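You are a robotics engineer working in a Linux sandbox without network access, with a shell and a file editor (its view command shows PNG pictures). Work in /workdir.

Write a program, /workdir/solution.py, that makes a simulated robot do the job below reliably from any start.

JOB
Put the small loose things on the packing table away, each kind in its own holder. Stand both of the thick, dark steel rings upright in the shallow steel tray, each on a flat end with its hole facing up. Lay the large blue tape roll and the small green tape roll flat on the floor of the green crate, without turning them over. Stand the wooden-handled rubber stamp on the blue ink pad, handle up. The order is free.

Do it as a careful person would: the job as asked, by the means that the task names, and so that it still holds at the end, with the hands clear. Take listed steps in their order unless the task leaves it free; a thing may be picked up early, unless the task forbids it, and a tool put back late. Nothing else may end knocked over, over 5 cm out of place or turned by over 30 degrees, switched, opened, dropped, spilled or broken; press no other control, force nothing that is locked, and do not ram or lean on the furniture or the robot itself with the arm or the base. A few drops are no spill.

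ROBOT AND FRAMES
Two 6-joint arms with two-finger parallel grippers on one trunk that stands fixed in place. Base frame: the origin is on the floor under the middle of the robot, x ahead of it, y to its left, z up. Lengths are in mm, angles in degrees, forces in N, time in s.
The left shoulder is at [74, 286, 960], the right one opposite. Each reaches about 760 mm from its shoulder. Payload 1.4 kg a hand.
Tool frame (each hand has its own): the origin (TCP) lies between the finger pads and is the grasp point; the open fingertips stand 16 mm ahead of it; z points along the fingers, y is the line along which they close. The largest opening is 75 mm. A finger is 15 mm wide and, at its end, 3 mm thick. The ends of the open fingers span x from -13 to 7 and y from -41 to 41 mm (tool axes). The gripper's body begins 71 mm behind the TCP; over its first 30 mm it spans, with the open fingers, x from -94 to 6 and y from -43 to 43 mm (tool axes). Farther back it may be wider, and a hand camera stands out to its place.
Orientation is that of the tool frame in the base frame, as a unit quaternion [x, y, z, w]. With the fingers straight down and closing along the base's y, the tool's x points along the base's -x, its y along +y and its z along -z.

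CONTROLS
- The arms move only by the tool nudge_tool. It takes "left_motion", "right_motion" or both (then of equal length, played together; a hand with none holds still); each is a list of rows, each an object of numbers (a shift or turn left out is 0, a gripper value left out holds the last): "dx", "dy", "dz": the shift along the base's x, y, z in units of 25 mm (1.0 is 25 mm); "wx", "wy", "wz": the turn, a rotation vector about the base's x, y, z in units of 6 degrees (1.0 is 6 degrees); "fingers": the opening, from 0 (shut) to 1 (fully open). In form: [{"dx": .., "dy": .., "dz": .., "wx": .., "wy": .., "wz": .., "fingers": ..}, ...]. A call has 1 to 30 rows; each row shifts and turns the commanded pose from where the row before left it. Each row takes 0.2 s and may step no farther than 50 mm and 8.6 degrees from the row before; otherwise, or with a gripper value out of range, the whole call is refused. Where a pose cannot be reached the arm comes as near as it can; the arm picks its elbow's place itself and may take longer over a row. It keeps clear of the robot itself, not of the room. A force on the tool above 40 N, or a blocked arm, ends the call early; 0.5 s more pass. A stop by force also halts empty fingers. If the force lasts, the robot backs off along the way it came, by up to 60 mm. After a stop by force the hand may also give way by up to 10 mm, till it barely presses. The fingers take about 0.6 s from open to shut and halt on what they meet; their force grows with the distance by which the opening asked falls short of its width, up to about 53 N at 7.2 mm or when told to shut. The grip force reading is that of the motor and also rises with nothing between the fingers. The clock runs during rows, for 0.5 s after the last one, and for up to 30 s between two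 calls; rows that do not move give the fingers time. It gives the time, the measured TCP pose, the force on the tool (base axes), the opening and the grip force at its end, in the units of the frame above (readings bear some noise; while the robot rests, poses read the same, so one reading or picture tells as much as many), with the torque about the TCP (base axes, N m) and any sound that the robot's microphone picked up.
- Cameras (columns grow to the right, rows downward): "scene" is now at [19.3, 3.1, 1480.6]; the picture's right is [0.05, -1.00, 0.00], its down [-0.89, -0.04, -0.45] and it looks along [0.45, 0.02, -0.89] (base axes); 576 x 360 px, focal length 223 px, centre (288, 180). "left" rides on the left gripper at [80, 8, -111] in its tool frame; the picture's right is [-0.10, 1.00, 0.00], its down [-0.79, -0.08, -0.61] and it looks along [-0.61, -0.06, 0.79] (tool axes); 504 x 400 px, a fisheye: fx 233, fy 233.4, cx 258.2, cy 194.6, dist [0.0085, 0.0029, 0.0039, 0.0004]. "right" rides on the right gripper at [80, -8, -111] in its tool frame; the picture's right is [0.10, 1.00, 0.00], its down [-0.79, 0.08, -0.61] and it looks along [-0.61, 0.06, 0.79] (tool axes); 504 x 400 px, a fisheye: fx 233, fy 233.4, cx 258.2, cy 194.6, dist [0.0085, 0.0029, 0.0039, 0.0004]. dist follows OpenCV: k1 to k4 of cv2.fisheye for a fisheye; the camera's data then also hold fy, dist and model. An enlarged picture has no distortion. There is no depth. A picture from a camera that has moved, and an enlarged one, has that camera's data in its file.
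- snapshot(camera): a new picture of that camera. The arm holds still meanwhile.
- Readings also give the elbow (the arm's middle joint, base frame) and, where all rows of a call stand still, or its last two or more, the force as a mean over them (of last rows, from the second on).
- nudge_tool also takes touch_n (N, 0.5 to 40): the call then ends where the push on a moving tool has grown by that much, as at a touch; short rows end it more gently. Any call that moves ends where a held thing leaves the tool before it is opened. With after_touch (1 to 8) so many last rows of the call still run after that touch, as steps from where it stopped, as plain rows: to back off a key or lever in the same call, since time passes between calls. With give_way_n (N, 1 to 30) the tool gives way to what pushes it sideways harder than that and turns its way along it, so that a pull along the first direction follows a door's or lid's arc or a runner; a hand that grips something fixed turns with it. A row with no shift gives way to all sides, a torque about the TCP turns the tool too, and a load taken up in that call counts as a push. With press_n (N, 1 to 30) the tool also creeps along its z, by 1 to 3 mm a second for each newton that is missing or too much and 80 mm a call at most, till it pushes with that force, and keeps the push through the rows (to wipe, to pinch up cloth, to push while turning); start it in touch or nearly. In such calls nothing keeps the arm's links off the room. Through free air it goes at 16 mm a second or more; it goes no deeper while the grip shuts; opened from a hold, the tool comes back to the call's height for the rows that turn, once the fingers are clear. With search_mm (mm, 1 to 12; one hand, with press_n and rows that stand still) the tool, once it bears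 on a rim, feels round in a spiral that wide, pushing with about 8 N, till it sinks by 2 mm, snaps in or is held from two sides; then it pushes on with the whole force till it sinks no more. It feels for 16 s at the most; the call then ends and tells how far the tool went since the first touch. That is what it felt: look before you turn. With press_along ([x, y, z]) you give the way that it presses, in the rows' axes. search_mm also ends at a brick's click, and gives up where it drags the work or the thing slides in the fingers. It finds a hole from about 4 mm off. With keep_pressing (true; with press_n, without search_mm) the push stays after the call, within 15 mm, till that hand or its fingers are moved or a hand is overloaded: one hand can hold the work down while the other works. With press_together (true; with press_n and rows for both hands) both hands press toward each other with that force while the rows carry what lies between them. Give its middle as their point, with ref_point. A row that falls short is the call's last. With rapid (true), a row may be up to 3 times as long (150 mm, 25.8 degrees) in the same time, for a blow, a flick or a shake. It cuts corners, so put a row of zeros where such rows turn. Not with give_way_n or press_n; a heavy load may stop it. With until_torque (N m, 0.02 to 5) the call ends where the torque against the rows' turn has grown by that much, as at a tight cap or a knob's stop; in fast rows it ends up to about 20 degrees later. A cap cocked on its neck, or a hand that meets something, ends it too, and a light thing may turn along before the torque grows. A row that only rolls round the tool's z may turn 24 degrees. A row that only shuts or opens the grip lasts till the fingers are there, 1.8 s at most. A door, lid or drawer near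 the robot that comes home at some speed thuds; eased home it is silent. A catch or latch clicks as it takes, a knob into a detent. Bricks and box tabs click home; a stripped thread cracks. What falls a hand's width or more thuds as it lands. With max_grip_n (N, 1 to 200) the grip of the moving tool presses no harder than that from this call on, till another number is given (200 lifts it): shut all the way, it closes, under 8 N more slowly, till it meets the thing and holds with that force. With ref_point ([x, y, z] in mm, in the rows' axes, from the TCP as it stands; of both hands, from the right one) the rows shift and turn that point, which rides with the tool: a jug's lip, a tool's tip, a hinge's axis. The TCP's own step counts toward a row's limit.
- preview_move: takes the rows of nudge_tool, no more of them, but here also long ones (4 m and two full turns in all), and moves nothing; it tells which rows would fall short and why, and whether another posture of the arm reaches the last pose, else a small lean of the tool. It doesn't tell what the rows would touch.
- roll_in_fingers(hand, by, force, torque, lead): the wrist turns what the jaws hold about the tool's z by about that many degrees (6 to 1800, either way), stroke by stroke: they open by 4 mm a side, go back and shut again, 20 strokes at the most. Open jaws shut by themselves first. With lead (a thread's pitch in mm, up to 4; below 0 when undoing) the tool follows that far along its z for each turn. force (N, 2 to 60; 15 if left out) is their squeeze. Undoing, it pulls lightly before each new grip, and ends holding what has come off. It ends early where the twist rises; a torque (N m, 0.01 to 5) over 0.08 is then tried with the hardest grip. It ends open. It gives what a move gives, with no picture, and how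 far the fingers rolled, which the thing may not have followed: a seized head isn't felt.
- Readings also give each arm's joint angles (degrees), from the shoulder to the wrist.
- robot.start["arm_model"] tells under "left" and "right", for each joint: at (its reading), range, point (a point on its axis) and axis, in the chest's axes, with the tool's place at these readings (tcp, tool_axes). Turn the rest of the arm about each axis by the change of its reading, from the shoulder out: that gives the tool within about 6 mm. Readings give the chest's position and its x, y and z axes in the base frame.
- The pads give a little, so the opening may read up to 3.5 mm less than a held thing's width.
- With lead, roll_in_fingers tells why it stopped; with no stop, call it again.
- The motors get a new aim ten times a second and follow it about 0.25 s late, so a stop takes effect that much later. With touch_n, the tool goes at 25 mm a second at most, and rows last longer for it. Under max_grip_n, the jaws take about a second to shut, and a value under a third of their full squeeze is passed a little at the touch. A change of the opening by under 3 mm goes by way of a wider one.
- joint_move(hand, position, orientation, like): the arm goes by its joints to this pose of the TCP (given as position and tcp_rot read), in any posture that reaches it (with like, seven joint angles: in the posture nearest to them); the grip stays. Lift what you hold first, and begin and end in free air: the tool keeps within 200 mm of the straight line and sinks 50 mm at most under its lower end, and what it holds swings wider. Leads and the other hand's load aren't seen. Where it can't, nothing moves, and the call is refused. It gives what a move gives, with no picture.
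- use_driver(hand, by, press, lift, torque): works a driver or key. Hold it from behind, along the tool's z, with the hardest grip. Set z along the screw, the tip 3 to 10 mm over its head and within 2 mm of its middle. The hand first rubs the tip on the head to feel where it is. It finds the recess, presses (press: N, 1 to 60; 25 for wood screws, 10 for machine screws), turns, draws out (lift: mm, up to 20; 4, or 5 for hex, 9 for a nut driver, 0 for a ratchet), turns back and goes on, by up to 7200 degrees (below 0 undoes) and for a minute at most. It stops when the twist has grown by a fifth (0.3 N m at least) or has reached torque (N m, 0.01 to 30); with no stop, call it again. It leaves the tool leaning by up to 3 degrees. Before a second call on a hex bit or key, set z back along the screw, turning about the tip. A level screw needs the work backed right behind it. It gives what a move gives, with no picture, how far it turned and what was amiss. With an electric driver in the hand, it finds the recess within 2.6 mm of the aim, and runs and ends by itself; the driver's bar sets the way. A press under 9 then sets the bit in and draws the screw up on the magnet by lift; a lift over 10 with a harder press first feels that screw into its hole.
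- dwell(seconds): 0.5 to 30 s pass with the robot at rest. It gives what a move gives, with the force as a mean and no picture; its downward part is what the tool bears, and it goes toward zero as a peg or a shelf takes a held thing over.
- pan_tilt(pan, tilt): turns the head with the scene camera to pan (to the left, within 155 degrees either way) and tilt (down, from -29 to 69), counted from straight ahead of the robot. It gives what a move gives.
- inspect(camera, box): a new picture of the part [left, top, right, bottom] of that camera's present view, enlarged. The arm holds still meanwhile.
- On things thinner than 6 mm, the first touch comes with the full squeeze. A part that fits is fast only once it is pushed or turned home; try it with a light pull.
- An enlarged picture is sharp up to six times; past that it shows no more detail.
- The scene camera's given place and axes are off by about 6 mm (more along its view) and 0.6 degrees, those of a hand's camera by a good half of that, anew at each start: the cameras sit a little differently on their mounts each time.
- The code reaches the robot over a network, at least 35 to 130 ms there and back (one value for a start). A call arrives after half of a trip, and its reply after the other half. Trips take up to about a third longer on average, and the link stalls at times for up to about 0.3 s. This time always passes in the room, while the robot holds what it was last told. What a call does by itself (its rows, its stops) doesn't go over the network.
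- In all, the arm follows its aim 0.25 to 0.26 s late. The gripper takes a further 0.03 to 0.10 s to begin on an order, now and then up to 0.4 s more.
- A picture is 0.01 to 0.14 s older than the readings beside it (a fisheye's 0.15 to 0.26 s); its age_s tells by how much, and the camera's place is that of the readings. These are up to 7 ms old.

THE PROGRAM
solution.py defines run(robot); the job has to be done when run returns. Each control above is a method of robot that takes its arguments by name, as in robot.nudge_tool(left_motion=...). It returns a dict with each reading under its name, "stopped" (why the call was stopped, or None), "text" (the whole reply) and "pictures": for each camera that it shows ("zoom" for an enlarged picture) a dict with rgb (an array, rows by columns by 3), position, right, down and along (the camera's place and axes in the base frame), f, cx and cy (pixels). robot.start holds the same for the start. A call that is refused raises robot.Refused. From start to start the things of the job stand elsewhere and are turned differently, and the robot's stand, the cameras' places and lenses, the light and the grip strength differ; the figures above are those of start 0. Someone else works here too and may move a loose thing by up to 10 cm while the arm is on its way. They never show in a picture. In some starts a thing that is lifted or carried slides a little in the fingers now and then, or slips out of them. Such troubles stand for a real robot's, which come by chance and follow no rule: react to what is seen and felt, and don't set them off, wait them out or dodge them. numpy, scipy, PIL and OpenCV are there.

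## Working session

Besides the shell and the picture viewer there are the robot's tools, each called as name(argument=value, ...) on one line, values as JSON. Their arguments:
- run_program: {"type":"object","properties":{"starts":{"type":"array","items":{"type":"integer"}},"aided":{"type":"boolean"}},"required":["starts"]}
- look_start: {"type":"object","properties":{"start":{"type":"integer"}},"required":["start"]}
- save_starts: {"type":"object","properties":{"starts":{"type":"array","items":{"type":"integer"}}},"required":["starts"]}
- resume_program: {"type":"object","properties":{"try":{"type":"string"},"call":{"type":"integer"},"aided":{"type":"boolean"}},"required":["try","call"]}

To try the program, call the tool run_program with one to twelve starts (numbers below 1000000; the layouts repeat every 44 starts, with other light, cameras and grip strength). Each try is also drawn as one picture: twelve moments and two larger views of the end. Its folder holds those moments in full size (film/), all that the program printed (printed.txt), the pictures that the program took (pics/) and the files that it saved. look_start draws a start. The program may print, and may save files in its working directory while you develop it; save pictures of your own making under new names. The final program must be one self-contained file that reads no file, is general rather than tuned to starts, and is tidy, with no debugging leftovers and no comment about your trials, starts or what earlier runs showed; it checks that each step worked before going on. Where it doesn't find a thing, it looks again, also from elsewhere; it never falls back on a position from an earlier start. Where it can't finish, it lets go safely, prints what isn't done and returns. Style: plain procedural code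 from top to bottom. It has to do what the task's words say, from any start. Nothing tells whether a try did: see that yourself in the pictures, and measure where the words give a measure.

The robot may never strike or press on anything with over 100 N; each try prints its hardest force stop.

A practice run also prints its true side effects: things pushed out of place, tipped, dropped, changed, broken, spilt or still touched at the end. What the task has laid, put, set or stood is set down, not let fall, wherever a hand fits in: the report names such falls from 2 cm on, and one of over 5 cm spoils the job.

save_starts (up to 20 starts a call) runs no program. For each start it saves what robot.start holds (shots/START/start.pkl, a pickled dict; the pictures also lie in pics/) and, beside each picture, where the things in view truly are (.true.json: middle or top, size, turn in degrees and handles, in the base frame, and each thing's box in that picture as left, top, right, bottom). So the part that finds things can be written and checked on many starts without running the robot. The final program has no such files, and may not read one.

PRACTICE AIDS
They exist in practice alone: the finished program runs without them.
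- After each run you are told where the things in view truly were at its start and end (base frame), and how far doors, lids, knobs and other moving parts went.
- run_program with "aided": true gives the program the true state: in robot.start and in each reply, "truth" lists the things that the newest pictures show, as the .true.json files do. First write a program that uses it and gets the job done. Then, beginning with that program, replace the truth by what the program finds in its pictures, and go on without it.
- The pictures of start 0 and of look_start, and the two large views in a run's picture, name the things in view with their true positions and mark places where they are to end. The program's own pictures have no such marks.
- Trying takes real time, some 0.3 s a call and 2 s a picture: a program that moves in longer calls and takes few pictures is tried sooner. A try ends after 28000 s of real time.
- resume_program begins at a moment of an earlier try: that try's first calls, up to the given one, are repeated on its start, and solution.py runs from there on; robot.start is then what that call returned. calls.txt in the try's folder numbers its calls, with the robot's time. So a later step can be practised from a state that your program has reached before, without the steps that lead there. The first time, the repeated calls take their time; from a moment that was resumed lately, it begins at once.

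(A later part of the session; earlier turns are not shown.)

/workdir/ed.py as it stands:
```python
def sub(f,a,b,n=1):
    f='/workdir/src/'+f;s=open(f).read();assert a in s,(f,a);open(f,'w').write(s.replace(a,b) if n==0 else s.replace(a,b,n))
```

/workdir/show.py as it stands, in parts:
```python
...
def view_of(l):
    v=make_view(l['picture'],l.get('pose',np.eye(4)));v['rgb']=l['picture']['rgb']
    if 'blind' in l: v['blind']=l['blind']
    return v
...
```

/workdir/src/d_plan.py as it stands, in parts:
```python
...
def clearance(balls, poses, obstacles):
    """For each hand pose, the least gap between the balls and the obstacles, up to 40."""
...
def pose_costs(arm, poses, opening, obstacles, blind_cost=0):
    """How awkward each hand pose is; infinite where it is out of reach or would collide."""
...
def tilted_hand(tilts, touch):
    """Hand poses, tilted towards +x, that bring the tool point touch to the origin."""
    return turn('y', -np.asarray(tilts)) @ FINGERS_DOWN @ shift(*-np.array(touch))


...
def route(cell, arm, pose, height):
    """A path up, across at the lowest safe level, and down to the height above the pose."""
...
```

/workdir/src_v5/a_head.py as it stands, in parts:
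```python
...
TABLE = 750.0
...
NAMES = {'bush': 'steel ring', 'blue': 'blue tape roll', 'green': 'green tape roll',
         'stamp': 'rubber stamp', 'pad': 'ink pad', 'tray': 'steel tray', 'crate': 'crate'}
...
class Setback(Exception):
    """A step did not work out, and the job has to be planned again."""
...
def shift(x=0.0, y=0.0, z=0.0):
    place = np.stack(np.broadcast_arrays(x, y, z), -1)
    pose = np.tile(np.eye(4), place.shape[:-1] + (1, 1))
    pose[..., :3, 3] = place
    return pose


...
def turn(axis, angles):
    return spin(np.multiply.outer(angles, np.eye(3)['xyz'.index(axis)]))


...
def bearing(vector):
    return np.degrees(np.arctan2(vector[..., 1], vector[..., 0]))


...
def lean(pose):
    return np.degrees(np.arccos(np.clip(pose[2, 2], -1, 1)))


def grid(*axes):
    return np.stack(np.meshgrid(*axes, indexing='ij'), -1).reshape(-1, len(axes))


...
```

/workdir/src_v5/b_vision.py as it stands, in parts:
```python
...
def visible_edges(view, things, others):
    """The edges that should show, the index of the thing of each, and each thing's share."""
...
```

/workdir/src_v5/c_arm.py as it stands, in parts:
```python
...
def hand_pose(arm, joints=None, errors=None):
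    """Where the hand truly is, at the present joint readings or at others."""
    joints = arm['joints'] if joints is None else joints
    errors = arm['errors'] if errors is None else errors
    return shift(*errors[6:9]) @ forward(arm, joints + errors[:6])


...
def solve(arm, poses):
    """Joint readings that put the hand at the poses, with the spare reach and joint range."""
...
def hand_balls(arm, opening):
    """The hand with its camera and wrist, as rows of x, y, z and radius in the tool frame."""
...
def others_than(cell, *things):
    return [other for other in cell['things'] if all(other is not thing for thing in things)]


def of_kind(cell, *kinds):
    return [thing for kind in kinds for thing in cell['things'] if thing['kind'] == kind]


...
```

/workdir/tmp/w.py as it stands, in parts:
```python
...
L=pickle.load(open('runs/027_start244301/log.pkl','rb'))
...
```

```bash
cd /workdir && sed -n 900,1380p solution.py
```

```text
    rgb[:, :width - 4] = left['rgb'][:, :width - 4]
    return make_view(dict(left, rgb=rgb), picture_pose(left) @ cell['head_error'])


def find_the_rest(cell, view, middle, span):
    for kind in not_found(cell):
        found = detect(view, kind, middle, span, cell['things'])
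        cell['things'] += [found] if found else []


def map_afresh(cell, view, area):
    """Find the things, and from their shapes the head camera's error; then do both again."""
    given, error = dict(view), np.zeros(6)
    for _ in range(2):
        cell['things'] = []
        find_the_rest(cell, view, *area)
        error, _, cell['things'] = fit(given, spread(5, 5, 9, 0.6, 0.6, 0.6), cell['things'],
                                       [ANYWHERE] * len(cell['things']), start=error)
        view['pose'] = given['pose'] @ twist(error)
    cell['head_error'] = cell['head_error'] @ twist(error)


def update_map(cell, view, area):
    """Search again for the things that have moved; those hidden from view stay on the map."""
    change, _, fitted = fit(view, spread(3, 3, 3, 0.3, 0.3, 0.3), cell['things'],
                            map_doubts(cell['things']))
    view['pose'] = view['pose'] @ twist(change)
    for thing, result in zip(cell['things'], fitted):
        thing.update(share=result['share'], match=result['match'])
    for holder in of_kind(cell, *FLOORS):
        if holder['share'] > 0.35 and holder['match'] < 0.65:
            relocate(cell, view, holder, 120)
    cell['things'] = [thing for thing in cell['things'] if not is_missing(thing)]
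    find_the_rest(cell, view, *area)


def survey(cell, pan, tilt):
    """Map the table from the head."""
    view = head_view(cell, pan, tilt)
    area = (turn('z', pan) @ shift(560, 0, TABLE))[:3, 3], (300, 520)
    if cell['things']:
        update_map(cell, view, area)
    else:
        map_afresh(cell, view, area)
    for thing in cell['things']:
        lay_on_map(thing, cell['things'])


# ---------------------------------------------------------------- planning

# The opening for taking each kind of thing, the width it then holds, and the opening to let go.
OPENINGS = {'bush': (75, 48, 64), 'blue': (48, 19, 34), 'green': (75, 62, 74),
            'stamp': (70, 31, 60), 'tray': (32, 3, 26), 'crate': (52, 18, 44)}
# Costs that are put up with before a thing is first moved to a better place.
EASY = 14
EASY_TO_FILL = {'tray': 22, 'crate': 9}
# How much awkward packing counts against a longer slide.
PACKING_WEIGHT = {'tray': 1.5, 'crate': 1}
# The reach that an arm should have to spare as it takes hold of a rim.
SPARE_REACH = {'tray': 36, 'crate': 20}
# How far a holder may end from where it stood, and how far turned.
LEEWAY = {'tray': (38, 24), 'crate': (22, 10)}
# The front, side and top of the robot's own stand.
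STAND = np.array([156, 428, 845])


def clearance(balls, poses, obstacles):
    """For each hand pose, the least gap between the balls and the obstacles, up to 40."""
    points = apply(poses, balls[:, :3])
    radii = np.broadcast_to(balls[:, 3], points.shape[:-1])
    bottoms = points[..., 2] - radii
    gaps = np.where((balls[:, 2] < -50) | (bottoms < TABLE), np.minimum(bottoms - TABLE, 40), 40)
    for thing in obstacles:
        half_length, _, _, height = SHAPES[thing['kind']]
        near = ((bottoms < thing['pose'][2, 3] + height + 40)
                & (distance(poses, thing['pose']) < half_length + 320)[..., None])
        gaps[near] = np.minimum(gaps[near], surface_gap(thing, points[near]) - radii[near])
    return gaps.min(-1)


def stand_clearance(arm, balls, joints):
    """The gap between the balls and the robot's stand, less the margin that the robot keeps."""
    outside = np.maximum(abs(apply(forward(arm, joints), balls[:, :3])) - STAND, 0)
    return (np.linalg.norm(outside, axis=-1) - balls[:, 3]).min(-1) - 12


def pose_costs(arm, poses, opening, obstacles, blind_cost=0):
    """How awkward each hand pose is; infinite where it is out of reach or would collide."""
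    joints, reach, play = solve(arm, poses)
    fits = (reach > 4) & (play > 3)
    joints, reach, play, costs = joints[fits], reach[fits], play[fits], np.full(fits.shape, np.inf)
    balls, near = hand_balls(arm, opening), poses[fits][:, 0, 3] < STAND[0] + 220
    gap = np.minimum(clearance(balls, poses[fits], obstacles),
                     clearance(MOTOR_BALLS, motor_pose(arm, poses[fits], joints), obstacles))
    gap[near] = np.minimum(gap[near], stand_clearance(arm, balls, joints[near]))
    sight = apply(poses[fits], np.linspace(arm['mount'][:3, 3], [0, 0, 0], 12))
    from_base = np.linalg.norm(sight[:, 0, :2] - arm['base'][:2], axis=1)
    blocked = sum(surface_gap(thing, sight[:, :-2]).min(1) < 2
                  for thing in obstacles if thing['kind'] == 'crate')
    crowding = np.where((gap > 5) & (from_base > 110), np.maximum(0, 24 - gap) ** 2 / 24, np.inf)
    costs[fits] = (crowding + blind_cost * blocked + 60 * poses[fits][:, 2, 1] ** 2
                   + np.maximum(0, 24 - reach) ** 2 / 50 + np.maximum(0, 12 - play) ** 2 / 15
                   + 0.01 * abs(joints[:, 5]) + 0.02 * abs(joints[:, 4] - 90))
    return costs


def tilted_hand(tilts, touch):
    """Hand poses, tilted towards +x, that bring the tool point touch to the origin."""
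    return turn('y', -np.asarray(tilts)) @ FINGERS_DOWN @ shift(*-np.array(touch))


def skew(grip):
    """By how much the fingers of a grip on a rim stand askew to it."""
    return (heading(grip) + 45) % 90 - 45


def squared(grips, share=1):
    """Grips on a rim, turned by a share of the way towards standing square to it."""
    places = shift(grips[..., 0, 3], grips[..., 1, 3])
    return places @ turn('z', -share * skew(grips)) @ np.linalg.inv(places) @ grips


def grips_for(kind):
    """The ways to hold a thing, as hand poses in its frame, with a cost for each."""
    if kind == 'crate':
        along = [turn('z', side) @ shift(x, 94, 119)
                 for side in (0, 180) for x in range(-105, 106, 21)]
        across = [turn('z', side) @ shift(x, 141, 119)
                  for side in (90, 270) for x in range(-56, 57, 14)]
        hands = turn('z', [0, 180])[:, None] @ tilted_hand(range(0, 51, 10), (-2, 0, 4))
        grips = (np.array(along + across)[:, None, None] @ hands).reshape(-1, 4, 4)
    elif kind == 'tray':
        along = [turn('z', side) @ shift(x, 63, 15)
                 for side in (0, 180) for x in (-72, -55, 0, 55, 72)]
        across = [turn('z', side) @ shift(x, 98, 15) for side in (90, 270) for x in (-31, 0, 31)]
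        turns = turn('z', grid((0, 180), (0, -10, 10, -20, 20)).sum(1))
        hands = turns[:, None] @ tilted_hand((10, 25, 40, 46, 51), (7, 0, 14))
        grips = (np.array(along + across)[:, None, None] @ hands).reshape(-1, 4, 4)
    elif kind == 'stamp':
        hands = np.concatenate([tilted_hand(range(10, 61, 5), (-3, 0, -2)),
                                tilted_hand((62, 65, 68), (-1, 0, 6))])
        knobs = shift(z=KNOB_HEIGHT) @ turn('z', range(0, 180, 15))
        grips = (knobs[:, None] @ hands).reshape(-1, 4, 4)
    else:
        tilts = np.arange(-15, 51, 5)
        heights = 4 + 8 * np.cos(np.radians(tilts)) + 6 * abs(np.sin(np.radians(tilts)))
        grips = shift(z=heights) @ tilted_hand(tilts, (-2, 0, 8))
        if kind == 'blue':
            grips = np.concatenate([shift(y=47) @ grips, shift(y=-47) @ grips])
    return grips, 0.04 * abs(np.degrees(np.arccos(-grips[:, 2, 2])) - 15)


def symmetries(kind):
    return turn('z', range(0, 360, 10) if kind in RINGS else (0, 180))


def grip_costs(arm, kind, poses, grips, taking, obstacles):
    """Cost and best turn of each grip (rows) on a thing at each of the poses (columns)."""
    turns = symmetries(kind)
    opening, blind_cost = (OPENINGS[kind][0], 20) if taking else (OPENINGS[kind][2], 1)
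    costs = np.array([pose_costs(arm, poses[:, None] @ turns @ grip, opening, obstacles, blind_cost)
                      for grip in grips])
    return costs.min(-1), turns[costs.argmin(-1)]


def room_for(kind, poses, obstacles):
    """The level gap between a thing at each of the poses and the nearest obstacle."""
    points = apply(poses, slab(*SHAPES[kind][:3], 0))
    gaps = [footprint_gap(other['kind'], localise(other['pose'], points)).min(-1)
            for other in obstacles]
    return np.min(gaps + [np.full(len(poses), 99.0)], 0)


def holder_places(kind, holder, obstacles):
    """Free places for a thing on its holder's floor, in the holder's frame, with their costs."""
    middle, half_length, half_width, height = FLOORS[holder['kind']]
    if kind == 'stamp':
        x, y, angles = grid((0, -12, 12), (0, -9, 9), (0, -8, 8)).T
        places = shift(x, y + middle, height) @ turn('z', angles)
        gaps = floor_gap(holder, apply(holder['pose'] @ places, slab(*SHAPES[kind][:3], 0))).min(1)
        return places[gaps > 4], (15 - gaps[gaps > 4]) ** 2 / 12
    x, y = np.array([half_length, half_width]) - SHAPES[kind][0] - 9
    spots = grid(np.linspace(-x, x, 9), np.linspace(-y, y, 5 if y > 22 else 3))
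    places = shift(*spots.T, height)
    poses = holder['pose'] @ places
    gaps = np.minimum(floor_gap(holder, poses[:, :3, 3]) - SHAPES[kind][0],
                      room_for(kind, poses, [other for other in obstacles if other is not holder]))
    if holder['kind'] == 'tray' and 'gripped_at' in holder:
        gaps = np.minimum(gaps, distance(places, holder['gripped_at']) - SHAPES[kind][0] - 28)
    return places[gaps > 8], np.maximum(0, 20 - gaps[gaps > 8]) ** 2 / 40


def set_down_costs(cell, kind, poses, obstacles):
    """The cost of setting a thing down, by arm, grip and pose."""
    grips, extra = grips_for(kind)
    return np.array([grip_costs(arm, kind, poses, grips, False, obstacles)[0]
                     for arm in cell['arms']]) + extra[:, None]


def pick_up_costs(cell, kind, poses, obstacles, useful):
    """The cost of picking a thing up, by arm, grip and pose; only useful grips are tried."""
    grips = grips_for(kind)[0]
    costs = np.full(useful.shape + (len(poses),), np.inf)
    for index, arm in enumerate(cell['arms']):
        if useful[index].any():
            costs[index, useful[index]] = grip_costs(arm, kind, poses, grips[useful[index]],
                                                     True, obstacles)[0]
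    return costs


def holder_goal(cell, kind, holder, obstacles, later=()):
    """Where a thing may go in its holder, leaving room for those that come later."""
    places, costs = holder_places(kind, holder, obstacles)
    for other in later:
        theirs, their_costs = holder_places(other['kind'], holder, obstacles)
        if len(theirs) and len(places):
            their_costs = their_costs + set_down_costs(
                cell, other['kind'], holder['pose'] @ theirs, obstacles).min((0, 1))
            gaps = distance(places[:, None], theirs) - SHAPES[kind][0] - SHAPES[other['kind']][0]
            crowding = np.where(gaps > 14, np.maximum(0, 34 - gaps) ** 2 / 80, np.inf)
            costs = costs + np.minimum((their_costs + crowding).min(1), 60)
    return {'holder': holder, 'places': places, 'costs': costs}


def goal_poses(goal):
    return goal['places'] if goal['holder'] is None else goal['holder']['pose'] @ goal['places']


def goal_costs(cell, kind, goal, obstacles):
    """The least cost of reaching the goal, by arm and grip."""
    if not len(goal['places']):
        return np.full((2, len(grips_for(kind)[0])), np.inf)
    return (set_down_costs(cell, kind, goal_poses(goal), obstacles) + goal['costs']).min(-1)


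def on_table(cell, points, margin):
    """Whether points lie over the part of the table on which things were first seen."""
    inside = [cv2.pointPolygonTest(cell['table'], (float(x), float(y)), True)
              for x, y, _ in points.reshape(-1, 3)]
    return np.reshape(inside, points.shape[:-1]) > margin


def table_goal(cell, thing, obstacles, onward=None):
    """Free places on the table; with onward costs, those from which the thing can go on."""
    kind = thing['kind']
    places = shift(*grid(np.arange(240, 700, 30), np.arange(-600, 601, 30)).T, TABLE)
    if kind == 'stamp':
        places = (places[::2, None] @ turn('z', (0, 60, 120))).reshape(-1, 4, 4)
    room = room_for(kind, places, obstacles)
    free = (room > 20) & on_table(cell, places[:, :3, 3], min(SHAPES[kind][0], 35) - 12)
    places, costs = places[free], np.maximum(0, 45 - room[free]) / 8
    costs = costs + distance(places, thing['pose']) / 100
    if onward is not None and len(places):
        costs += (pick_up_costs(cell, kind, places, obstacles, np.isfinite(onward))
                  + onward[..., None]).min((0, 1))
    best = np.argsort(costs)[:min(40, np.isfinite(costs).sum())]
    return {'holder': None, 'places': places[best], 'costs': costs[best]}


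def choose_grip(cell, thing, onward, obstacles):
    """The cheapest arm and grip, given what each costs further on."""
    kind, poses = thing['kind'], thing['pose'][None]
    costs = onward + pick_up_costs(cell, kind, poses, obstacles, np.isfinite(onward))[..., 0]
    side, index = np.unravel_index(costs.argmin(), costs.shape)
    arm, grip = cell['arms'][side], grips_for(kind)[0][index]
    turned = grip_costs(arm, kind, poses, [grip], True, obstacles)[1][0, 0]
    return costs.min(), arm, turned @ grip


def slide_way(start, end):
    """A holder's poses on a straight slide."""
    change = untwist(between(start, end))
    count = int(np.linalg.norm(change[:3]) / 20) + 2
    return np.array([start @ twist(share * change) for share in np.linspace(0, 1, count)])


def hand_way(way, grips):
    """The hand's poses on a slide; a skew grip is square to the holder by the end."""
    return np.array([pose @ squared(grips, share)
                     for pose, share in zip(way, np.linspace(0, 1, len(way)))])


def slid_to(cell, holder, pose):
    """Copies of a holder and of what lies in it, as they are once it stands at the pose."""
    return [dict(thing, pose=pose @ between(holder['pose'], thing['pose']))
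            for thing in [holder] + contents(cell, holder) if not thing['fallen']]


def is_in_way(thing, holder, way):
    room = [room_for(thing['kind'], thing['pose'][None], [dict(holder, pose=pose)])[0]
            for pose in way]
    return min(room) < min(12, room[0] - 1)


def choose_rim_grip(cell, holder, way):
    """The cheapest arm and grip on a holder's rim for sliding it along a way."""
    grips, extra = grips_for(holder['kind'])
    obstacles = [thing for thing in others_than(cell, holder, *contents(cell, holder))
                 if not is_in_way(thing, holder, way)]
    hands, pull = hand_way(way, grips), unit(localise(way[0], way[-1][:3, 3]))
    costs = np.zeros((2, len(grips)))
    for side, arm in enumerate(cell['arms']):
        for index in [*range(0, len(way) - 1, 3), -1]:
            costs[side] = np.maximum(costs[side], pose_costs(
                arm, hands[index], OPENINGS[holder['kind']][0],
                obstacles + slid_to(cell, holder, way[index])))
        first, last = solve(arm, hands[[0, -1]])[1]
        costs[side] += np.maximum(0, SPARE_REACH[holder['kind']] - np.minimum(first, last + 14))
    costs += extra + abs(np.cross(grips[:, :3, 3], pull)[:, 2]) / 30 + abs(skew(grips)) / 3
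    side, index = np.unravel_index(costs.argmin(), costs.shape)
    return costs.min(), cell['arms'][side], grips[index]


def camera_track(cell, holder, way):
    """Stand-ins for the hand's camera wherever it passes low over the table on a slide."""
    _, arm, grip = choose_rim_grip(cell, holder, way)
    places = (hand_way(way, grip) @ arm['mount'])[::-2, :3, 3]
    return [{'kind': 'green', 'pose': shift(x, y, TABLE)} for x, y, z in places if z < TABLE + 90]


def packing_cost(cell, things, holder, pose, obstacles):
    """The cost of setting the things into a holder that stands at the pose."""
    slid = slid_to(cell, holder, pose)
    goal = holder_goal(cell, things[0]['kind'], slid[0], obstacles + slid, things[1:])
    cost = goal_costs(cell, things[0]['kind'], goal, obstacles + slid).min()
    return PACKING_WEIGHT[holder['kind']] * cost / len(things)


def choose_station(cell, things, holder):
    """Where the tray or crate should stand, so that a hand can set the things on its floor."""
    obstacles = others_than(cell, holder, *things, *contents(cell, holder))
    best = holder['pose']
    best_cost = packing_cost(cell, things, holder, best, obstacles)
    if best_cost < EASY_TO_FILL[holder['kind']]:
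        return best
    towards = [np.radians(bearing(arm['base'] - best[:3, 3])) for arm in cell['arms']]
    outline_points = slab(*SHAPES[holder['kind']][:3], 0)
    for length in range(30, 271, 30):
        slide_cost = 3 + length / 60
        if best_cost < max(slide_cost + 4, 9):
            break
        for angle in np.unique(np.round(np.add.outer(towards, (-0.45, 0, 0.45)) % (2 * np.pi), 2)):
            end = shift(length * np.cos(angle), length * np.sin(angle)) @ holder['pose']
            way = slide_way(holder['pose'], end)
            if (any(is_in_way(other, holder, way) for other in obstacles)
                    or not on_table(cell, apply(end, outline_points), -55).all()):
                continue
            cost = (slide_cost + packing_cost(cell, things, holder, end, obstacles)
                    + 1.5 * sum(is_in_way(thing, holder, way) for thing in things))
            if cost < best_cost:
                cost += max(0, choose_rim_grip(cell, holder, way)[0] - 6)
            if cost < best_cost:
                best, best_cost = end, cost
    return best


def choose_return(cell, holder):
    """Where a holder goes back to: its first place, or as near to that as a hand reaches."""
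    home = same_way_round(cell['homes'][holder['kind']], holder['pose'])
    length, angle = LEEWAY[holder['kind']]
    best, best_cost = home, np.inf
    for short, turned in grid((0, 0.3, 0.6), (0, -0.35, 0.35, -0.7, 0.7)):
        cost = 12 * (short + abs(turned))
        if cost + 4 < best_cost:
            offset = short * length * unit((holder['pose'] - home)[:3, 3])
            end = shift(*offset) @ home @ turn('z', turned * angle)
            cost += choose_rim_grip(cell, holder, slide_way(holder['pose'], end))[0]
            if cost < best_cost:
                best, best_cost = end, cost
    return best


def raised(arm, pose, heights):
    """Joint readings above a pose, with the hand tilted outward where the reach needs it."""
    _, reach, play = solve(arm, pose)
    sideways = unit(np.cross(pose[:3, 3] - arm['base'], [0, 0, 1]))
    tilts = spin(np.multiply.outer(np.arange(0, 60, 1.5), sideways))
    poses = (shift(*pose[:3, 3]) @ shift(z=np.asarray(heights, float)))[:, None] @ tilts
    joints, reaches, plays = solve(arm, poses @ shift(*-pose[:3, 3]) @ pose)
    shortfall = (np.maximum(0, np.clip(reach, 4, 12) - reaches)
                 + np.maximum(0, np.clip(play, 1, 3) - plays))
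    return joints[np.arange(len(joints)), (shortfall > 0.01).choose([0, 1 + shortfall]).argmin(1)]


def steps_between(start, end):
    return np.linspace(start, end, int(abs(end - start) / 20) + 2)


def route(cell, arm, pose, height):
    """A path up, across at the lowest safe level, and down to the height above the pose."""
    here = hand_pose(arm)
    balls = np.vstack([hand_balls(arm, max(arm['opening'], 40)), load_balls(arm)])
    obstacles = others_than(cell, arm['held'])
    floor = TABLE + max([42] + [SHAPES[kind][3] + 75 for kind in not_found(cell)])
    for level in np.arange(TABLE + 80, TABLE + 400, 20):
        up = raised(arm, here, steps_between(0, max(0, level - here[2, 3])))[1:]
        down = raised(arm, pose, steps_between(max(height, level - pose[2, 3]), height))
        across = hand_pose(arm, np.linspace(up[-1], down[0], 40))
        lowest = (apply(across, balls[:, :3])[..., 2] - balls[:, 3])[:, balls[:, 2] > -50].min()
        if clearance(balls, across, obstacles).min() > 24 and lowest > floor:
            break
    path = [arm['joints']]
    for joints in np.vstack([up, down]):
        if abs(joints - path[-1]).max() > 0.2:
            path.append(joints)
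    return path[1:]


# ---------------------------------------------------------------- picking and placing

# How far fingers that point straight ahead would push a thing on as they press it down.
SLANT_PUSH = 6


def park(cell, arm):
    """Take the arm to its own side, out of the head's view and the other arm's way."""
    if not arm['parked']:
        pose = shift(180, 600 * arm['side'], 1000) @ turn('z', 68 * arm['side'])
        follow(cell, arm, route(cell, arm, pose @ tilted_hand(10, (0, 0, 0)), 0), 35)
        arm['parked'] = True


def travel(cell, arm, pose, height):
    for other in cell['arms']:
        if other is not arm:
            park(cell, other)
    follow(cell, arm, route(cell, arm, pose, height), 25 if arm['held'] else 32)


def rise(cell, arm, height):
    follow(cell, arm, raised(arm, hand_pose(arm), steps_between(0, height)[1:]), 14)


def descend(cell, arm, pose, height, free=True):
    """Line up over the pose at the present height, and go straight down to the given one."""
    heights = steps_between(hand_pose(arm)[2, 3] - pose[2, 3], height)
    follow(cell, arm, raised(arm, pose, heights), 12 if height > 0 else 7, free)


def hover_pose(arm, pose, height):
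    return hand_pose(arm, raised(arm, pose, [height])[0])


def forget(cell, thing, reason):
    """Take a thing off the map, so that it is searched for again."""
    cell['things'] = others_than(cell, thing)
    return Setback('the %s %s' % (NAMES[thing['kind']], reason))


def check_in_place(cell, arm, thing):
    """Look at a thing; it is a setback if it is not where the plan has it."""
    planned = thing['pose']
    look(cell, arm, [thing])
    if is_missing(thing):
        raise forget(cell, thing, 'is not to be seen')
    if distance(planned, thing['pose']) > 18:
        raise Setback('the %s has been moved' % NAMES[thing['kind']])


def grasp(cell, arm, thing, grip):
    """Close the fingers on a thing, looking again on the way down."""
    opening, width, _ = OPENINGS[thing['kind']]
    if abs(arm['opening'] - opening) > 3:
        set_fingers(cell, arm, opening)
    travel(cell, arm, thing['pose'] @ grip, 85)
    check_in_place(cell, arm, thing)
    low = {'bush': 36, 'blue': 32, 'green': 26}.get(thing['kind'], 42)
    descend(cell, arm, thing['pose'] @ grip, low)
    check_in_place(cell, arm, thing)
    settle(cell, arm, hover_pose(arm, thing['pose'] @ grip, low), 1.8)
    descend(cell, arm, thing['pose'] @ grip, 0, free=False)
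    check_in_place(cell, arm, thing)
    error = (hand_pose(arm) - thing['pose'] @ grip)[:3, 3]
    if error[2] > 9 or np.linalg.norm(error) > 15:
        raise Setback('the fingers did not get round the %s' % NAMES[thing['kind']])
    settle(cell, arm, thing['pose'] @ grip, 3)
    set_fingers(cell, arm, 0)
    if not max(width - 7, width / 2) < arm['opening'] < width + 6:
        raise Setback('the fingers did not close on the %s' % NAMES[thing['kind']])
```

```bash
cd /workdir && cp solution.py tmp/final_candidate3.py && cp -r src src_v6 && grep -n "DBG" src/*.py | cut -c1-260; grep -n -A3 " set " runs/044_start234506/trace.txt | cut -c1-260; sed -n 1,60p show.py
```

```text
src/a_head.py:11:import pickle, time  #DBG
src/a_head.py:12:np.set_printoptions(precision=1, suppress=True, linewidth=200)  #DBG
src/b_vision.py:160:            'rgb': picture['rgb'],  #DBG
src/b_vision.py:248:FREE = spread(6, 6, 6, 8, 8, 8)  #DBG
src/c_arm.py:73:        arm['force'] = np.array(reply[arm['name'] + '_contact_force'])  #DBG
src/c_arm.py:74:    cell['t'] = reply['t']  #DBG
src/c_arm.py:87:        log(cell, 'REFUSED renew')  #DBG
src/c_arm.py:96:        odd = [l for l in reply['text'].splitlines() if not l.startswith(('t:', 'left_', 'right_', 'chest', 'head', 'left joints', 'right joints', 'stops so'))]  #DBG
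src/c_arm.py:97:        if odd: log(cell, 'TEXT', len(rows[first:first + 30]), odd, arm['joints'], arm['aim'])  #DBG
src/c_arm.py:100:            log(cell, 'STOP', reply['stopped'], arm['opening'], hand_pose(arm)[:3, 3])  #DBG
src/c_arm.py:137:    start = arm['joints']  #DBG
src/c_arm.py:139:    cell['moves'].append(dict(t=cell['t'], arm=arm['name'], start=start, goal=previous, way=way, aim=arm['aim'], sag=arm['sag'], got=arm['joints'], free=free, held=arm['held'] and arm['held']['kind'], force=arm['force']))  #DBG
src/c_arm.py:153:    log(cell, 'unsettled', untwist(between(hand_pose(arm), pose)))  #DBG
src/c_arm.py:245:    log(cell, 'seat', arm['name'], errors[9:], fitted[0]['match'])  #DBG
src/c_arm.py:288:    log(cell, 'relocate', thing['kind'], thing['pose'][:3, 3], round(thing['share'], 2), round(thing['match'], 2), found and (found['pose'][:3, 3], round(found['match'], 2)))  #DBG
src/c_arm.py:308:    before = hand_pose(arm)  #DBG
src/c_arm.py:309:    record(cell, arm, picture)  #DBG
src/c_arm.py:328:    log(cell, 'look', len(cell['log']) - 1, arm['name'], hand_pose(arm)[:3, 3], 'corr', untwist(between(before, hand_pose(arm))), ' '.join(f"{t['kind'][:2]}{t['share']:.1f}/{t['match']:.1f}" for t in things if t['share'] > .1))  #DBG
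src/c_arm.py:329:    overlay(cell, view)  #DBG
src/c_arm.py:347:    record(cell, None, dict(left, rgb=rgb))  #DBG
src/c_arm.py:393:    log(cell, 'survey', len(cell['log']) - 1, ' '.join(f"{t['kind'][:2]}{('F', t['pose'][2, 3].round(), lean(t['pose']).round()) if t['fallen'] else ''}{t['pose'][:2, 3]}{t['share']:.1f}/{t['match']:.1f}" for t in cell['things']))  #DBG
src/c_arm.py:394:    overlay(cell, view)  #DBG
src/d_plan.py:286:    log(cell, 'station in place', holder['kind'], best_cost)  #DBG
src/d_plan.py:307:    log(cell, 'station', (best - holder['pose'])[:2, 3], best_cost)  #DBG
src/d_plan.py:324:    log(cell, 'return', untwist(between(home, best)), best_cost)  #DBG
src/e_job.py:55:    log(cell, 'GRASP', thing['kind'], arm['name'], (thing['pose'] @ grip)[:3, 3], solve(arm, thing['pose'] @ grip))  #DBG
src/e_job.py:65:    log(cell, 'down', untwist(between(thing['pose'] @ grip, hand_pose(arm))), arm['force'])  #DBG
src/e_job.py:68:    log(cell, 'error', error)  #DBG
src/e_job.py:73:    log(cell, 'width', arm['opening'])  #DBG
src/e_job.py:113:    log(cell, 'hold', arm['opening'], round(fitted['share'], 2), round(fitted['match'], 2), untwist(between(thing['pose'], fitted['pose'])), 'lean', round(lean(fitted['pose']), 1), [(round(t['share'], 2), round(t['match'], 2)) for t in wanted]
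src/e_job.py:127:    log(cell, 'place', goal['places'][costs.argmin()][:3, 3], costs.min(), goal['costs'][costs.argmin()])  #DBG
src/e_job.py:136:        log(cell, 'levelled', lean(planned @ arm['hold']), cost)  #DBG
src/e_job.py:163:    log(cell, 'pressed', (hand_pose(arm) - target)[:3, 3], arm['force'], solve(arm, target))  #DBG
src/e_job.py:167:        log(cell, 'again', (hand_pose(arm) - target)[:3, 3], arm['force'])  #DBG
src/e_job.py:173:    log(cell, 'set', thing['kind'], between(goal_poses(place), thing['pose'])[:3, 3], thing['share'], thing['match'])  #DBG
src/e_job.py:182:    p0 = hand_pose(arm)  #DBG
src/e_job.py:184:    p1, f1 = hand_pose(arm), arm['force']  #DBG
src/e_job.py:186:    log(cell, 'eased', thing['kind'], (p1 - p0)[:3, 3], (hand_pose(arm) - p1)[:3, 3], f1, arm['force'])  #DBG
src/e_job.py:191:    log(cell, 'CARRY', thing['kind'], goal['holder'] and goal['holder']['kind'], cost)  #DBG
src/e_job.py:221:    log(cell, 'SLIDE', holder['kind'], holder['pose'][:2, 3], heading(holder['pose']), end[:2, 3], cost, grip[:3, 3])  #DBG
src/e_job.py:232:    log(cell, 'slid', arm['opening'], untwist(between(hands[-1], hand_pose(arm))), arm['force'])  #DBG
src/e_job.py:236:    log(cell, 'holder', untwist(between(end, holder['pose'])), 'vs predicted', untwist(between(reached, holder['pose'])))  #DBG
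src/e_job.py:399:            log(cell, 'SETBACK', setback); print('Setback:', setback)  #DBG
src/e_job.py:409:    cell['log'], cell['moves'] = [], []  #DBG
src/e_job.py:410:    try: job(cell)  #DBG
src/e_job.py:411:    finally: pickle.dump(cell['log'], open('log.pkl', 'wb')); pickle.dump(cell['moves'], open('moves.pkl', 'wb'))  #DBG
src/e_job.py:412:def job(cell):  #DBG
src/e_job.py:413:    robot = cell['robot']  #DBG
src/e_job.py:431:def log(cell, *words):  #DBG
src/e_job.py:432:    open('trace.txt', 'a').write(' '.join(str(round(w, 2) if isinstance(w, float) else w) for w in (cell.get('t', 0), *words)) + '\n')  #DBG
src/e_job.py:433:def record(cell, arm, picture):  #DBG
src/e_job.py:434:    import copy  #DBG
src/e_job.py:435:    cell['log'].append(copy.deepcopy(dict(arm=arm, picture=picture, things=cell['things'], head_error=cell['head_error'])))  #DBG
src/e_job.py:436:def overlay(cell, view):  #DBG
src/e_job.py:437:    import copy  #DBG
src/e_job.py:438:    cell['log'][-1].update(copy.deepcopy(dict(after=cell['things'], pose=view['pose'], blind=view['blind'])))  #DBG
21:84.7 set stamp [0.1 0.8 0. ] 1.0 0.97
22-84.7 station in place tray 5.21
23-84.7 CARRY bush tray 6.99
24-84.7 GRASP bush right [ 495.4 -361.3  769.9] (array([ -7.8,  35.9, 111.4,   2.7,  91. ,   1.7]), np.float64(176.15483211913158), np.float64(43.61801742659436))
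--
40:131.8 set bush [2.5 0.6 0. ] 1.0 0.8
41-131.8 CARRY bush tray 5.52
42-131.8 GRASP bush right [ 369.2 -114.5  768.1] (array([ 24.1,  25. , 142.7, -27.7,  63.5, -26.8]), np.float64(294.27888870897334), np.float64(12.342486615687875))
43-138.2 look 14 right [ 368.6 -113.   857.7] corr [ 0.9  1.1 -0.4 -0.3 -0.  -0.5] cr0.8/0.8 pa0.1/0.2 bl0.9/1.0 gr0.9/0.4 st1.0/0.2 bu1.0/1.0
--
59:190.0 set bush [ 2.8 -2.3  0. ] 0.95 0.92
60-190.0 station in place crate inf
61-190.0 station [-225.6  -81.9] 10.61
62-190.0 CARRY blue None 12.34
--
87:274.2 set blue [-1.3  0.7  0. ] 0.94 1.0
88-274.2 SLIDE crate [725.9 -58.2] 177.44 [ 502.2 -139.9] 3.83 [ 88.1  94.  120.8]
89-274.2 GRASP crate right [ 633.7 -148.2  870.8] (array([ 18.3,  52.4,  60.1,  27.6, 101.2,  17.3]), np.float64(43.177101037367095), np.float64(46.0675555815409))
90-288.4 look 29 right [ 634.  -140.3  958.7] corr [ 1.6  5.3 -2.3 -0.5 -0.3 -0.2] cr0.9/1.0 tr0.6/0.7 bu0.6/0.9 bu1.0/0.9
--
129:417.3 set blue [-3.5  2.2  0. ] 1.0 1.0
130-417.3 CARRY green crate 15.03
131-417.3 GRASP green left [405.7 151.7 770.5] (array([ 20.2,  36.6, 105.5,  28.2,  90.5,  16.4]), np.float64(157.99592699738702), np.float64(49.48230012384454))
132-427.4 look 43 left [410.5 146.6 862.1] corr [-2.7 -3.4 -1.8  0.2 -0.2  0.2] cr0.4/1.0 gr1.0/1.0
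--
146:463.0 set green [-2.1  0.4  0. ] 0.0 0.0
147-463.0 return [ 0.  0.  0.  0.  0. -0.] 5.32
148-463.0 SLIDE crate [551.4 -52. ] 177.4 [725.8 -58. ] 5.32 [ 67.1  94.  120.8]
149-463.0 GRASP crate right [ 480.1 -142.8  870.8] (array([ 25.4,  22.1, 109.9,  10.2, 105.7,  23.4]), np.float64(172.86239539207372), np.float64(45.11538363830384))
import sys
exec(open('/workdir/solution.py').read());exec(open('/workdir/dv.py').read())
def view_of(l):
    v=make_view(l['picture'],l.get('pose',np.eye(4)));v['rgb']=l['picture']['rgb']
    if 'blind' in l: v['blind']=l['blind']
    return v
if __name__=='__main__':
    ims=[]
    s=float(sys.argv[1])
    for a in sys.argv[2:]:
        run,ix=a.split(':');L=pickle.load(open(glob.glob(f'/workdir/runs/{run}/log.pkl')[0],'rb'))
        for i in eval('['+ix+']'):
            l=L[i];v=view_of(l);im=draw(v,l.get('after',l['things']),s)
            cv2.putText(im,f'{run}:{i}',(3,14),0,.5,(255,255,255));ims.append(im[:int(360*s)])
    sheet(ims,3 if s<1.3 else 2)
```

```bash
cd /workdir && python3 - <<'E'
import glob,re,collections
D=collections.defaultdict(list)
for f in sorted(glob.glob('runs/0[234]*/trace.txt')):
    for l in open(f):
        m=re.match(r'[\d.]+ set (\w+) \[.*\] ([\d.]+) ([\d.]+)',l)
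        if m: D[m[1]].append((float(m[2]),float(m[3]),f.split('/')[1]))
import numpy as np
for k,v in D.items():
    s=np.array([a for a,b,c in v]);m=np.array([b for a,b,c in v])
    print(k,len(v),'share hist',np.histogram(s,[0,.1,.2,.35,.5,.7,1.01])[0],'match hist (share>.35)',np.histogram(m[s>.35],[0,.25,.45,.6,.8,1.01])[0])
    print('   ',[x for x in v if x[0]<.5 or x[1]<.5])
E
```

```text
stamp 124 share hist [  0   0   0   0   3 121] match hist (share>.35) [ 0  0  0 54 70]
    []
bush 254 share hist [  0   0   0   0   0 254] match hist (share>.35) [  0   0   0 123 131]
    []
blue 201 share hist [  0   0   1   6   2 192] match hist (share>.35) [  0   0   0   0 200]
    [(0.36, 1.0, '020_start132996'), (0.38, 1.0, '020_start786216'), (0.44, 1.0, '027_start704024'), (0.42, 1.0, '029_start700460'), (0.24, 1.0, '029_start725201'), (0.36, 1.0, '030_start16919'), (0.41, 1.0, '032_start41')]
green 171 share hist [ 16   6   7   8  13 121] match hist (share>.35) [  0   0   0   7 135]
    [(0.06, 0.08, '020_start213913'), (0.06, 0.17, '020_start397695'), (0.01, 0.0, '021_start116931'), (0.0, 0.0, '021_start342419'), (0.11, 0.42, '021_start446191'), (0.11, 0.67, '021_start697746'), (0.26, 0.84, '021_start769433'), (0.49, 0.97, '022_start441648'), (0.0, 0.0, '023_start12'), (0.0, 0.0, '023_start16'), (0.1, 0.5, '023_start23'), (0.11, 0.67, '023_start37'), (0.22, 0.62, '025_start188481'), (0.22, 1.0, '025_start80530'), (0.28, 0.95, '026_start243590'), (0.38, 1.0, '026_start606673'), (0.1, 0.58, '027_start211448'), (0.25, 1.0, '027_start458270'), (0.4, 1.0, '027_start582389'), (0.0, 0.0, '027_start753141'), (0.4, 0.97, '028_start162502'), (0.0, 0.0, '028_start259938'), (0.29, 1.0, '028_start392848'), (0.0, 0.0, '028_start543780'), (0.0, 0.0, '028_start766906'), (0.43, 1.0, '029_start405124'),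 (0.49, 1.0, '029_start440968'), (0.0, 0.0, '029_start513051'), (0.47, 0.97, '029_start524172'), (0.0, 0.0, '029_start766906'), (0.28, 0.85, '030_start361663'), (0.07, 0.33, '030_start470097'), (0.0, 0.0, '036_start129'), (0.0, 0.0, '044_start187067'), (0.1, 0.58, '044_start195053'), (0.0, 0.0, '044_start234506'), (0.44, 0.81, '044_start306404')]
```

```bash
cd /workdir && PYTHONPATH=. python3 - <<'E'
from ed import sub
sub('d_plan.py','''def raised(arm, pose, heights):''','''def choose_lookout(cell, arm, view, thing):
    """The hand pose, well above the table, from which a hidden thing shows best."""
    middle, others = thing['pose'][:3, 3], others_than(cell, thing)
    above = shift(*middle[:2], TABLE) @ turn('z', bearing(middle - arm['base']))
    places = above @ shift(*grid(range(-90, 121, 30), (-50, 0, 50), (190, 230, 270)).T)
    poses = (places[:, None] @ tilted_hand(range(0, 51, 10), (0, 0, 0))).reshape(-1, 4, 4)
    costs = pose_costs(arm, poses, arm['opening'], others)
    for index in np.flatnonzero(costs < 6):
        shares = visible_edges(dict(view, pose=poses[index] @ arm['mount']), [thing], others)[-1]
        costs[index] -= 30 * shares[0]
    log(cell, 'lookout', costs.min(), poses[costs.argmin()][:3, 3], solve(arm, poses[costs.argmin()]))  #DBG
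    if np.isinf(costs.min()):
        raise Setback('no way to look at the %s' % NAMES[thing['kind']])
    return poses[costs.argmin()]


def raised(arm, pose, heights):''')
E
sed -n 165,180p src/e_job.py; python3 build.py
cat > tmp/lookout.py <<'E'
import sys,re,time
exec(open('show.py').read().split("if __name__")[0])
def log(*a): pass
for f in sorted(glob.glob('runs/0[234]*/trace.txt')):
    T=open(f).read().splitlines()
    for k,l in enumerate(T):
        m=re.match(r'[\d.]+ set (\w+) \[.*\] ([\d.]+) ([\d.]+)',l)
        if m and float(m[2])<.4 and ' look ' in T[k-1]:
            try: L=pickle.load(open(f.replace('trace.txt','log.pkl'),'rb'))
            except Exception: continue
            e=L[int(T[k-1].split()[2])];arm=e['arm'];cell={'things':e['after']}
            thing,=of_kind(cell,m[1]);view=view_of(e);t=time.time()
            p=choose_lookout(cell,arm,view,thing)
            sh=visible_edges(dict(view,pose=p@arm['mount']),[thing],others_than(cell,thing))[-1][0]
            j,r,pl=solve(arm,p)
            path=route(cell,arm,p,0);H=hand_pose(arm,np.array(path))
            gap=clearance(hand_balls(arm,arm['opening']),H,cell['things'])
            print(f.split('/')[1],m[1],m[2],'->',round(sh,2),(p-thing['pose'])[:3,3],'tilt',round(180-lean(p)),'reach',round(r),'play',round(pl),'gap',gap.min().round(),'n',len(path),round(time.time()-t,1))
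E
OMP_NUM_THREADS=1 python3 tmp/lookout.py
```

```text
    if short > 6:
        descend(cell, arm, target, -5 - min(short, 10), free=False)
        log(cell, 'again', (hand_pose(arm) - target)[:3, 3], arm['force'])  #DBG
    if hand_pose(arm)[2, 3] > target[2, 3] + 12:
        raise Setback('the %s did not get down' % NAMES[thing['kind']])
    let_go(cell, arm)
    rise(cell, arm, 70)
    look(cell, arm, [thing])
    log(cell, 'set', thing['kind'], between(goal_poses(place), thing['pose'])[:3, 3], thing['share'], thing['match'])  #DBG
    if is_missing(thing):
        raise forget(cell, thing, 'did not stay where it was set down')


def let_go(cell, arm):
    """Neither press on the thing nor bear it, so that the hand stays still as it opens."""
    thing, arm['held'], arm['sag'] = arm['held'], None, np.zeros(6)
1786 lines
020_start132996 blue 0.36 -> 0.84 [  0.   0. 181.] tilt 20 reach 12 play 20 gap 25.0 n 3 0.2
020_start213913 green 0.06 -> 1.0 [ 43.6 -38.7 181. ] tilt 20 reach 11 play 15 gap 40.0 n 1 0.2
020_start397695 green 0.06 -> 0.71 [ 45.2  36.9 181. ] tilt 30 reach 43 play 41 gap 40.0 n 1 0.2
020_start786216 blue 0.38 -> 0.84 [ -2.   58.3 221. ] tilt 30 reach 40 play 36 gap 28.0 n 3 0.2
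021_start116931 green 0.01 -> 0.65 [ 45.8  36.1 181. ] tilt 30 reach 45 play 41 gap 40.0 n 1 0.2
021_start342419 green 0.0 -> 0.65 [ 48.4  32.5 181. ] tilt 30 reach 28 play 38 gap 40.0 n 1 0.1
021_start446191 green 0.11 -> 1.0 [ 55.4  18.2 181. ] tilt 20 reach 20 play 22 gap 40.0 n 1 0.2
021_start697746 green 0.11 -> 1.0 [ 26.6  42.3 181. ] tilt 20 reach 35 play 26 gap 27.0 n 2 0.2
021_start769433 green 0.26 -> 0.97 [  8.6  57.7 181. ] tilt 20 reach 11 play 19 gap 40.0 n 1 0.2
023_start12 green 0.0 -> 0.69 [ 45.6  36.3 181. ] tilt 30 reach 21 play 32 gap 25.0 n 3 0.1
023_start16 green 0.0 -> 1.0 [ 33.8  36.8 181. ] tilt 20 reach 22 play 25 gap 40.0 n 1 0.2
023_start23 green 0.1 -> 0.78 [ 45.5  36.5 181. ] tilt 30 reach 43 play 41 gap 40.0 n 1 0.2
023_start37 green 0.11 -> 1.0 [-29.2  -7.  221. ] tilt 30 reach 73 play 39 gap 28.0 n 4 0.2
025_start188481 green 0.22 -> 0.97 [ 43.1 -39.3 181. ] tilt 20 reach 15 play 17 gap 40.0 n 1 0.2
025_start80530 green 0.22 -> 1.0 [ 25.9 -42.8 181. ] tilt 20 reach 37 play 25 gap 40.0 n 1 0.2
026_start243590 green 0.28 -> 1.0 [  2.5 -58.3 181. ] tilt 10 reach 32 play 15 gap 32.0 n 4 0.2
026_start606673 green 0.38 -> 1.0 [ 46.6 -35.  181. ] tilt 20 reach 17 play 21 gap 40.0 n 1 0.2
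027_start211448 green 0.1 -> 0.71 [ 45.9  36.  181. ] tilt 30 reach 43 play 41 gap 40.0 n 1 0.1
027_start458270 green 0.25 -> 1.0 [ 26.1 -42.6 181. ] tilt 20 reach 38 play 24 gap 40.0 n 1 0.2
027_start753141 green 0.0 -> 0.64 [ 44.8 -37.4 181. ] tilt 30 reach 42 play 40 gap 24.0 n 2 0.2
028_start259938 green 0.0 -> 0.81 [ 32.7  37.8 221. ] tilt 30 reach 20 play 27 gap 23.0 n 3 0.1
028_start392848 green 0.29 -> 1.0 [ 52.5  25.4 181. ] tilt 20 reach 16 play 23 gap 40.0 n 1 0.2
028_start543780 green 0.0 -> 1.0 [-28.9   8.1 181. ] tilt 20 reach 31 play 27 gap 25.0 n 5 0.2
028_start766906 green 0.0 -> 0.83 [ 32.4  38.1 181. ] tilt 30 reach 30 play 36 gap 22.0 n 3 0.2
029_start513051 green 0.0 -> 0.69 [ 48.1  33.  181. ] tilt 30 reach 28 play 37 gap 40.0 n 1 0.1
029_start725201 blue 0.24 -> 0.67 [-28.7  -8.7 221. ] tilt 20 reach 20 play 16 gap 18.0 n 4 0.2
029_start766906 green 0.0 -> 0.81 [ 32.1  38.3 221. ] tilt 30 reach 20 play 27 gap 24.0 n 3 0.1
030_start16919 blue 0.36 -> 0.77 [  0.   0. 181.] tilt 20 reach 18 play 22 gap 25.0 n 3 0.2
030_start361663 green 0.28 -> 1.0 [-12.6  48.4 181. ] tilt 20 reach 34 play 30 gap 40.0 n 1 0.2
030_start470097 green 0.07 -> 1.0 [ 47.2 -34.2 181. ] tilt 20 reach 13 play 19 gap 40.0 n 1 0.3
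036_start129 green 0.0 -> 0.67 [ 38.6 -31.8 181. ] tilt 20 reach 19 play 15 gap 26.0 n 2 0.2
044_start187067 green 0.0 -> 0.71 [ 45.4  36.6 181. ] tilt 30 reach 44 play 41 gap 24.0 n 2 0.1
044_start195053 green 0.1 -> 1.0 [ 47.2 -34.3 181. ] tilt 20 reach 13 play 19 gap 40.0 n 1 0.2
044_start234506 green 0.0 -> 0.81 [ 32.9  37.6 221. ] tilt 30 reach 25 play 29 gap 21.0 n 4 0.2
```

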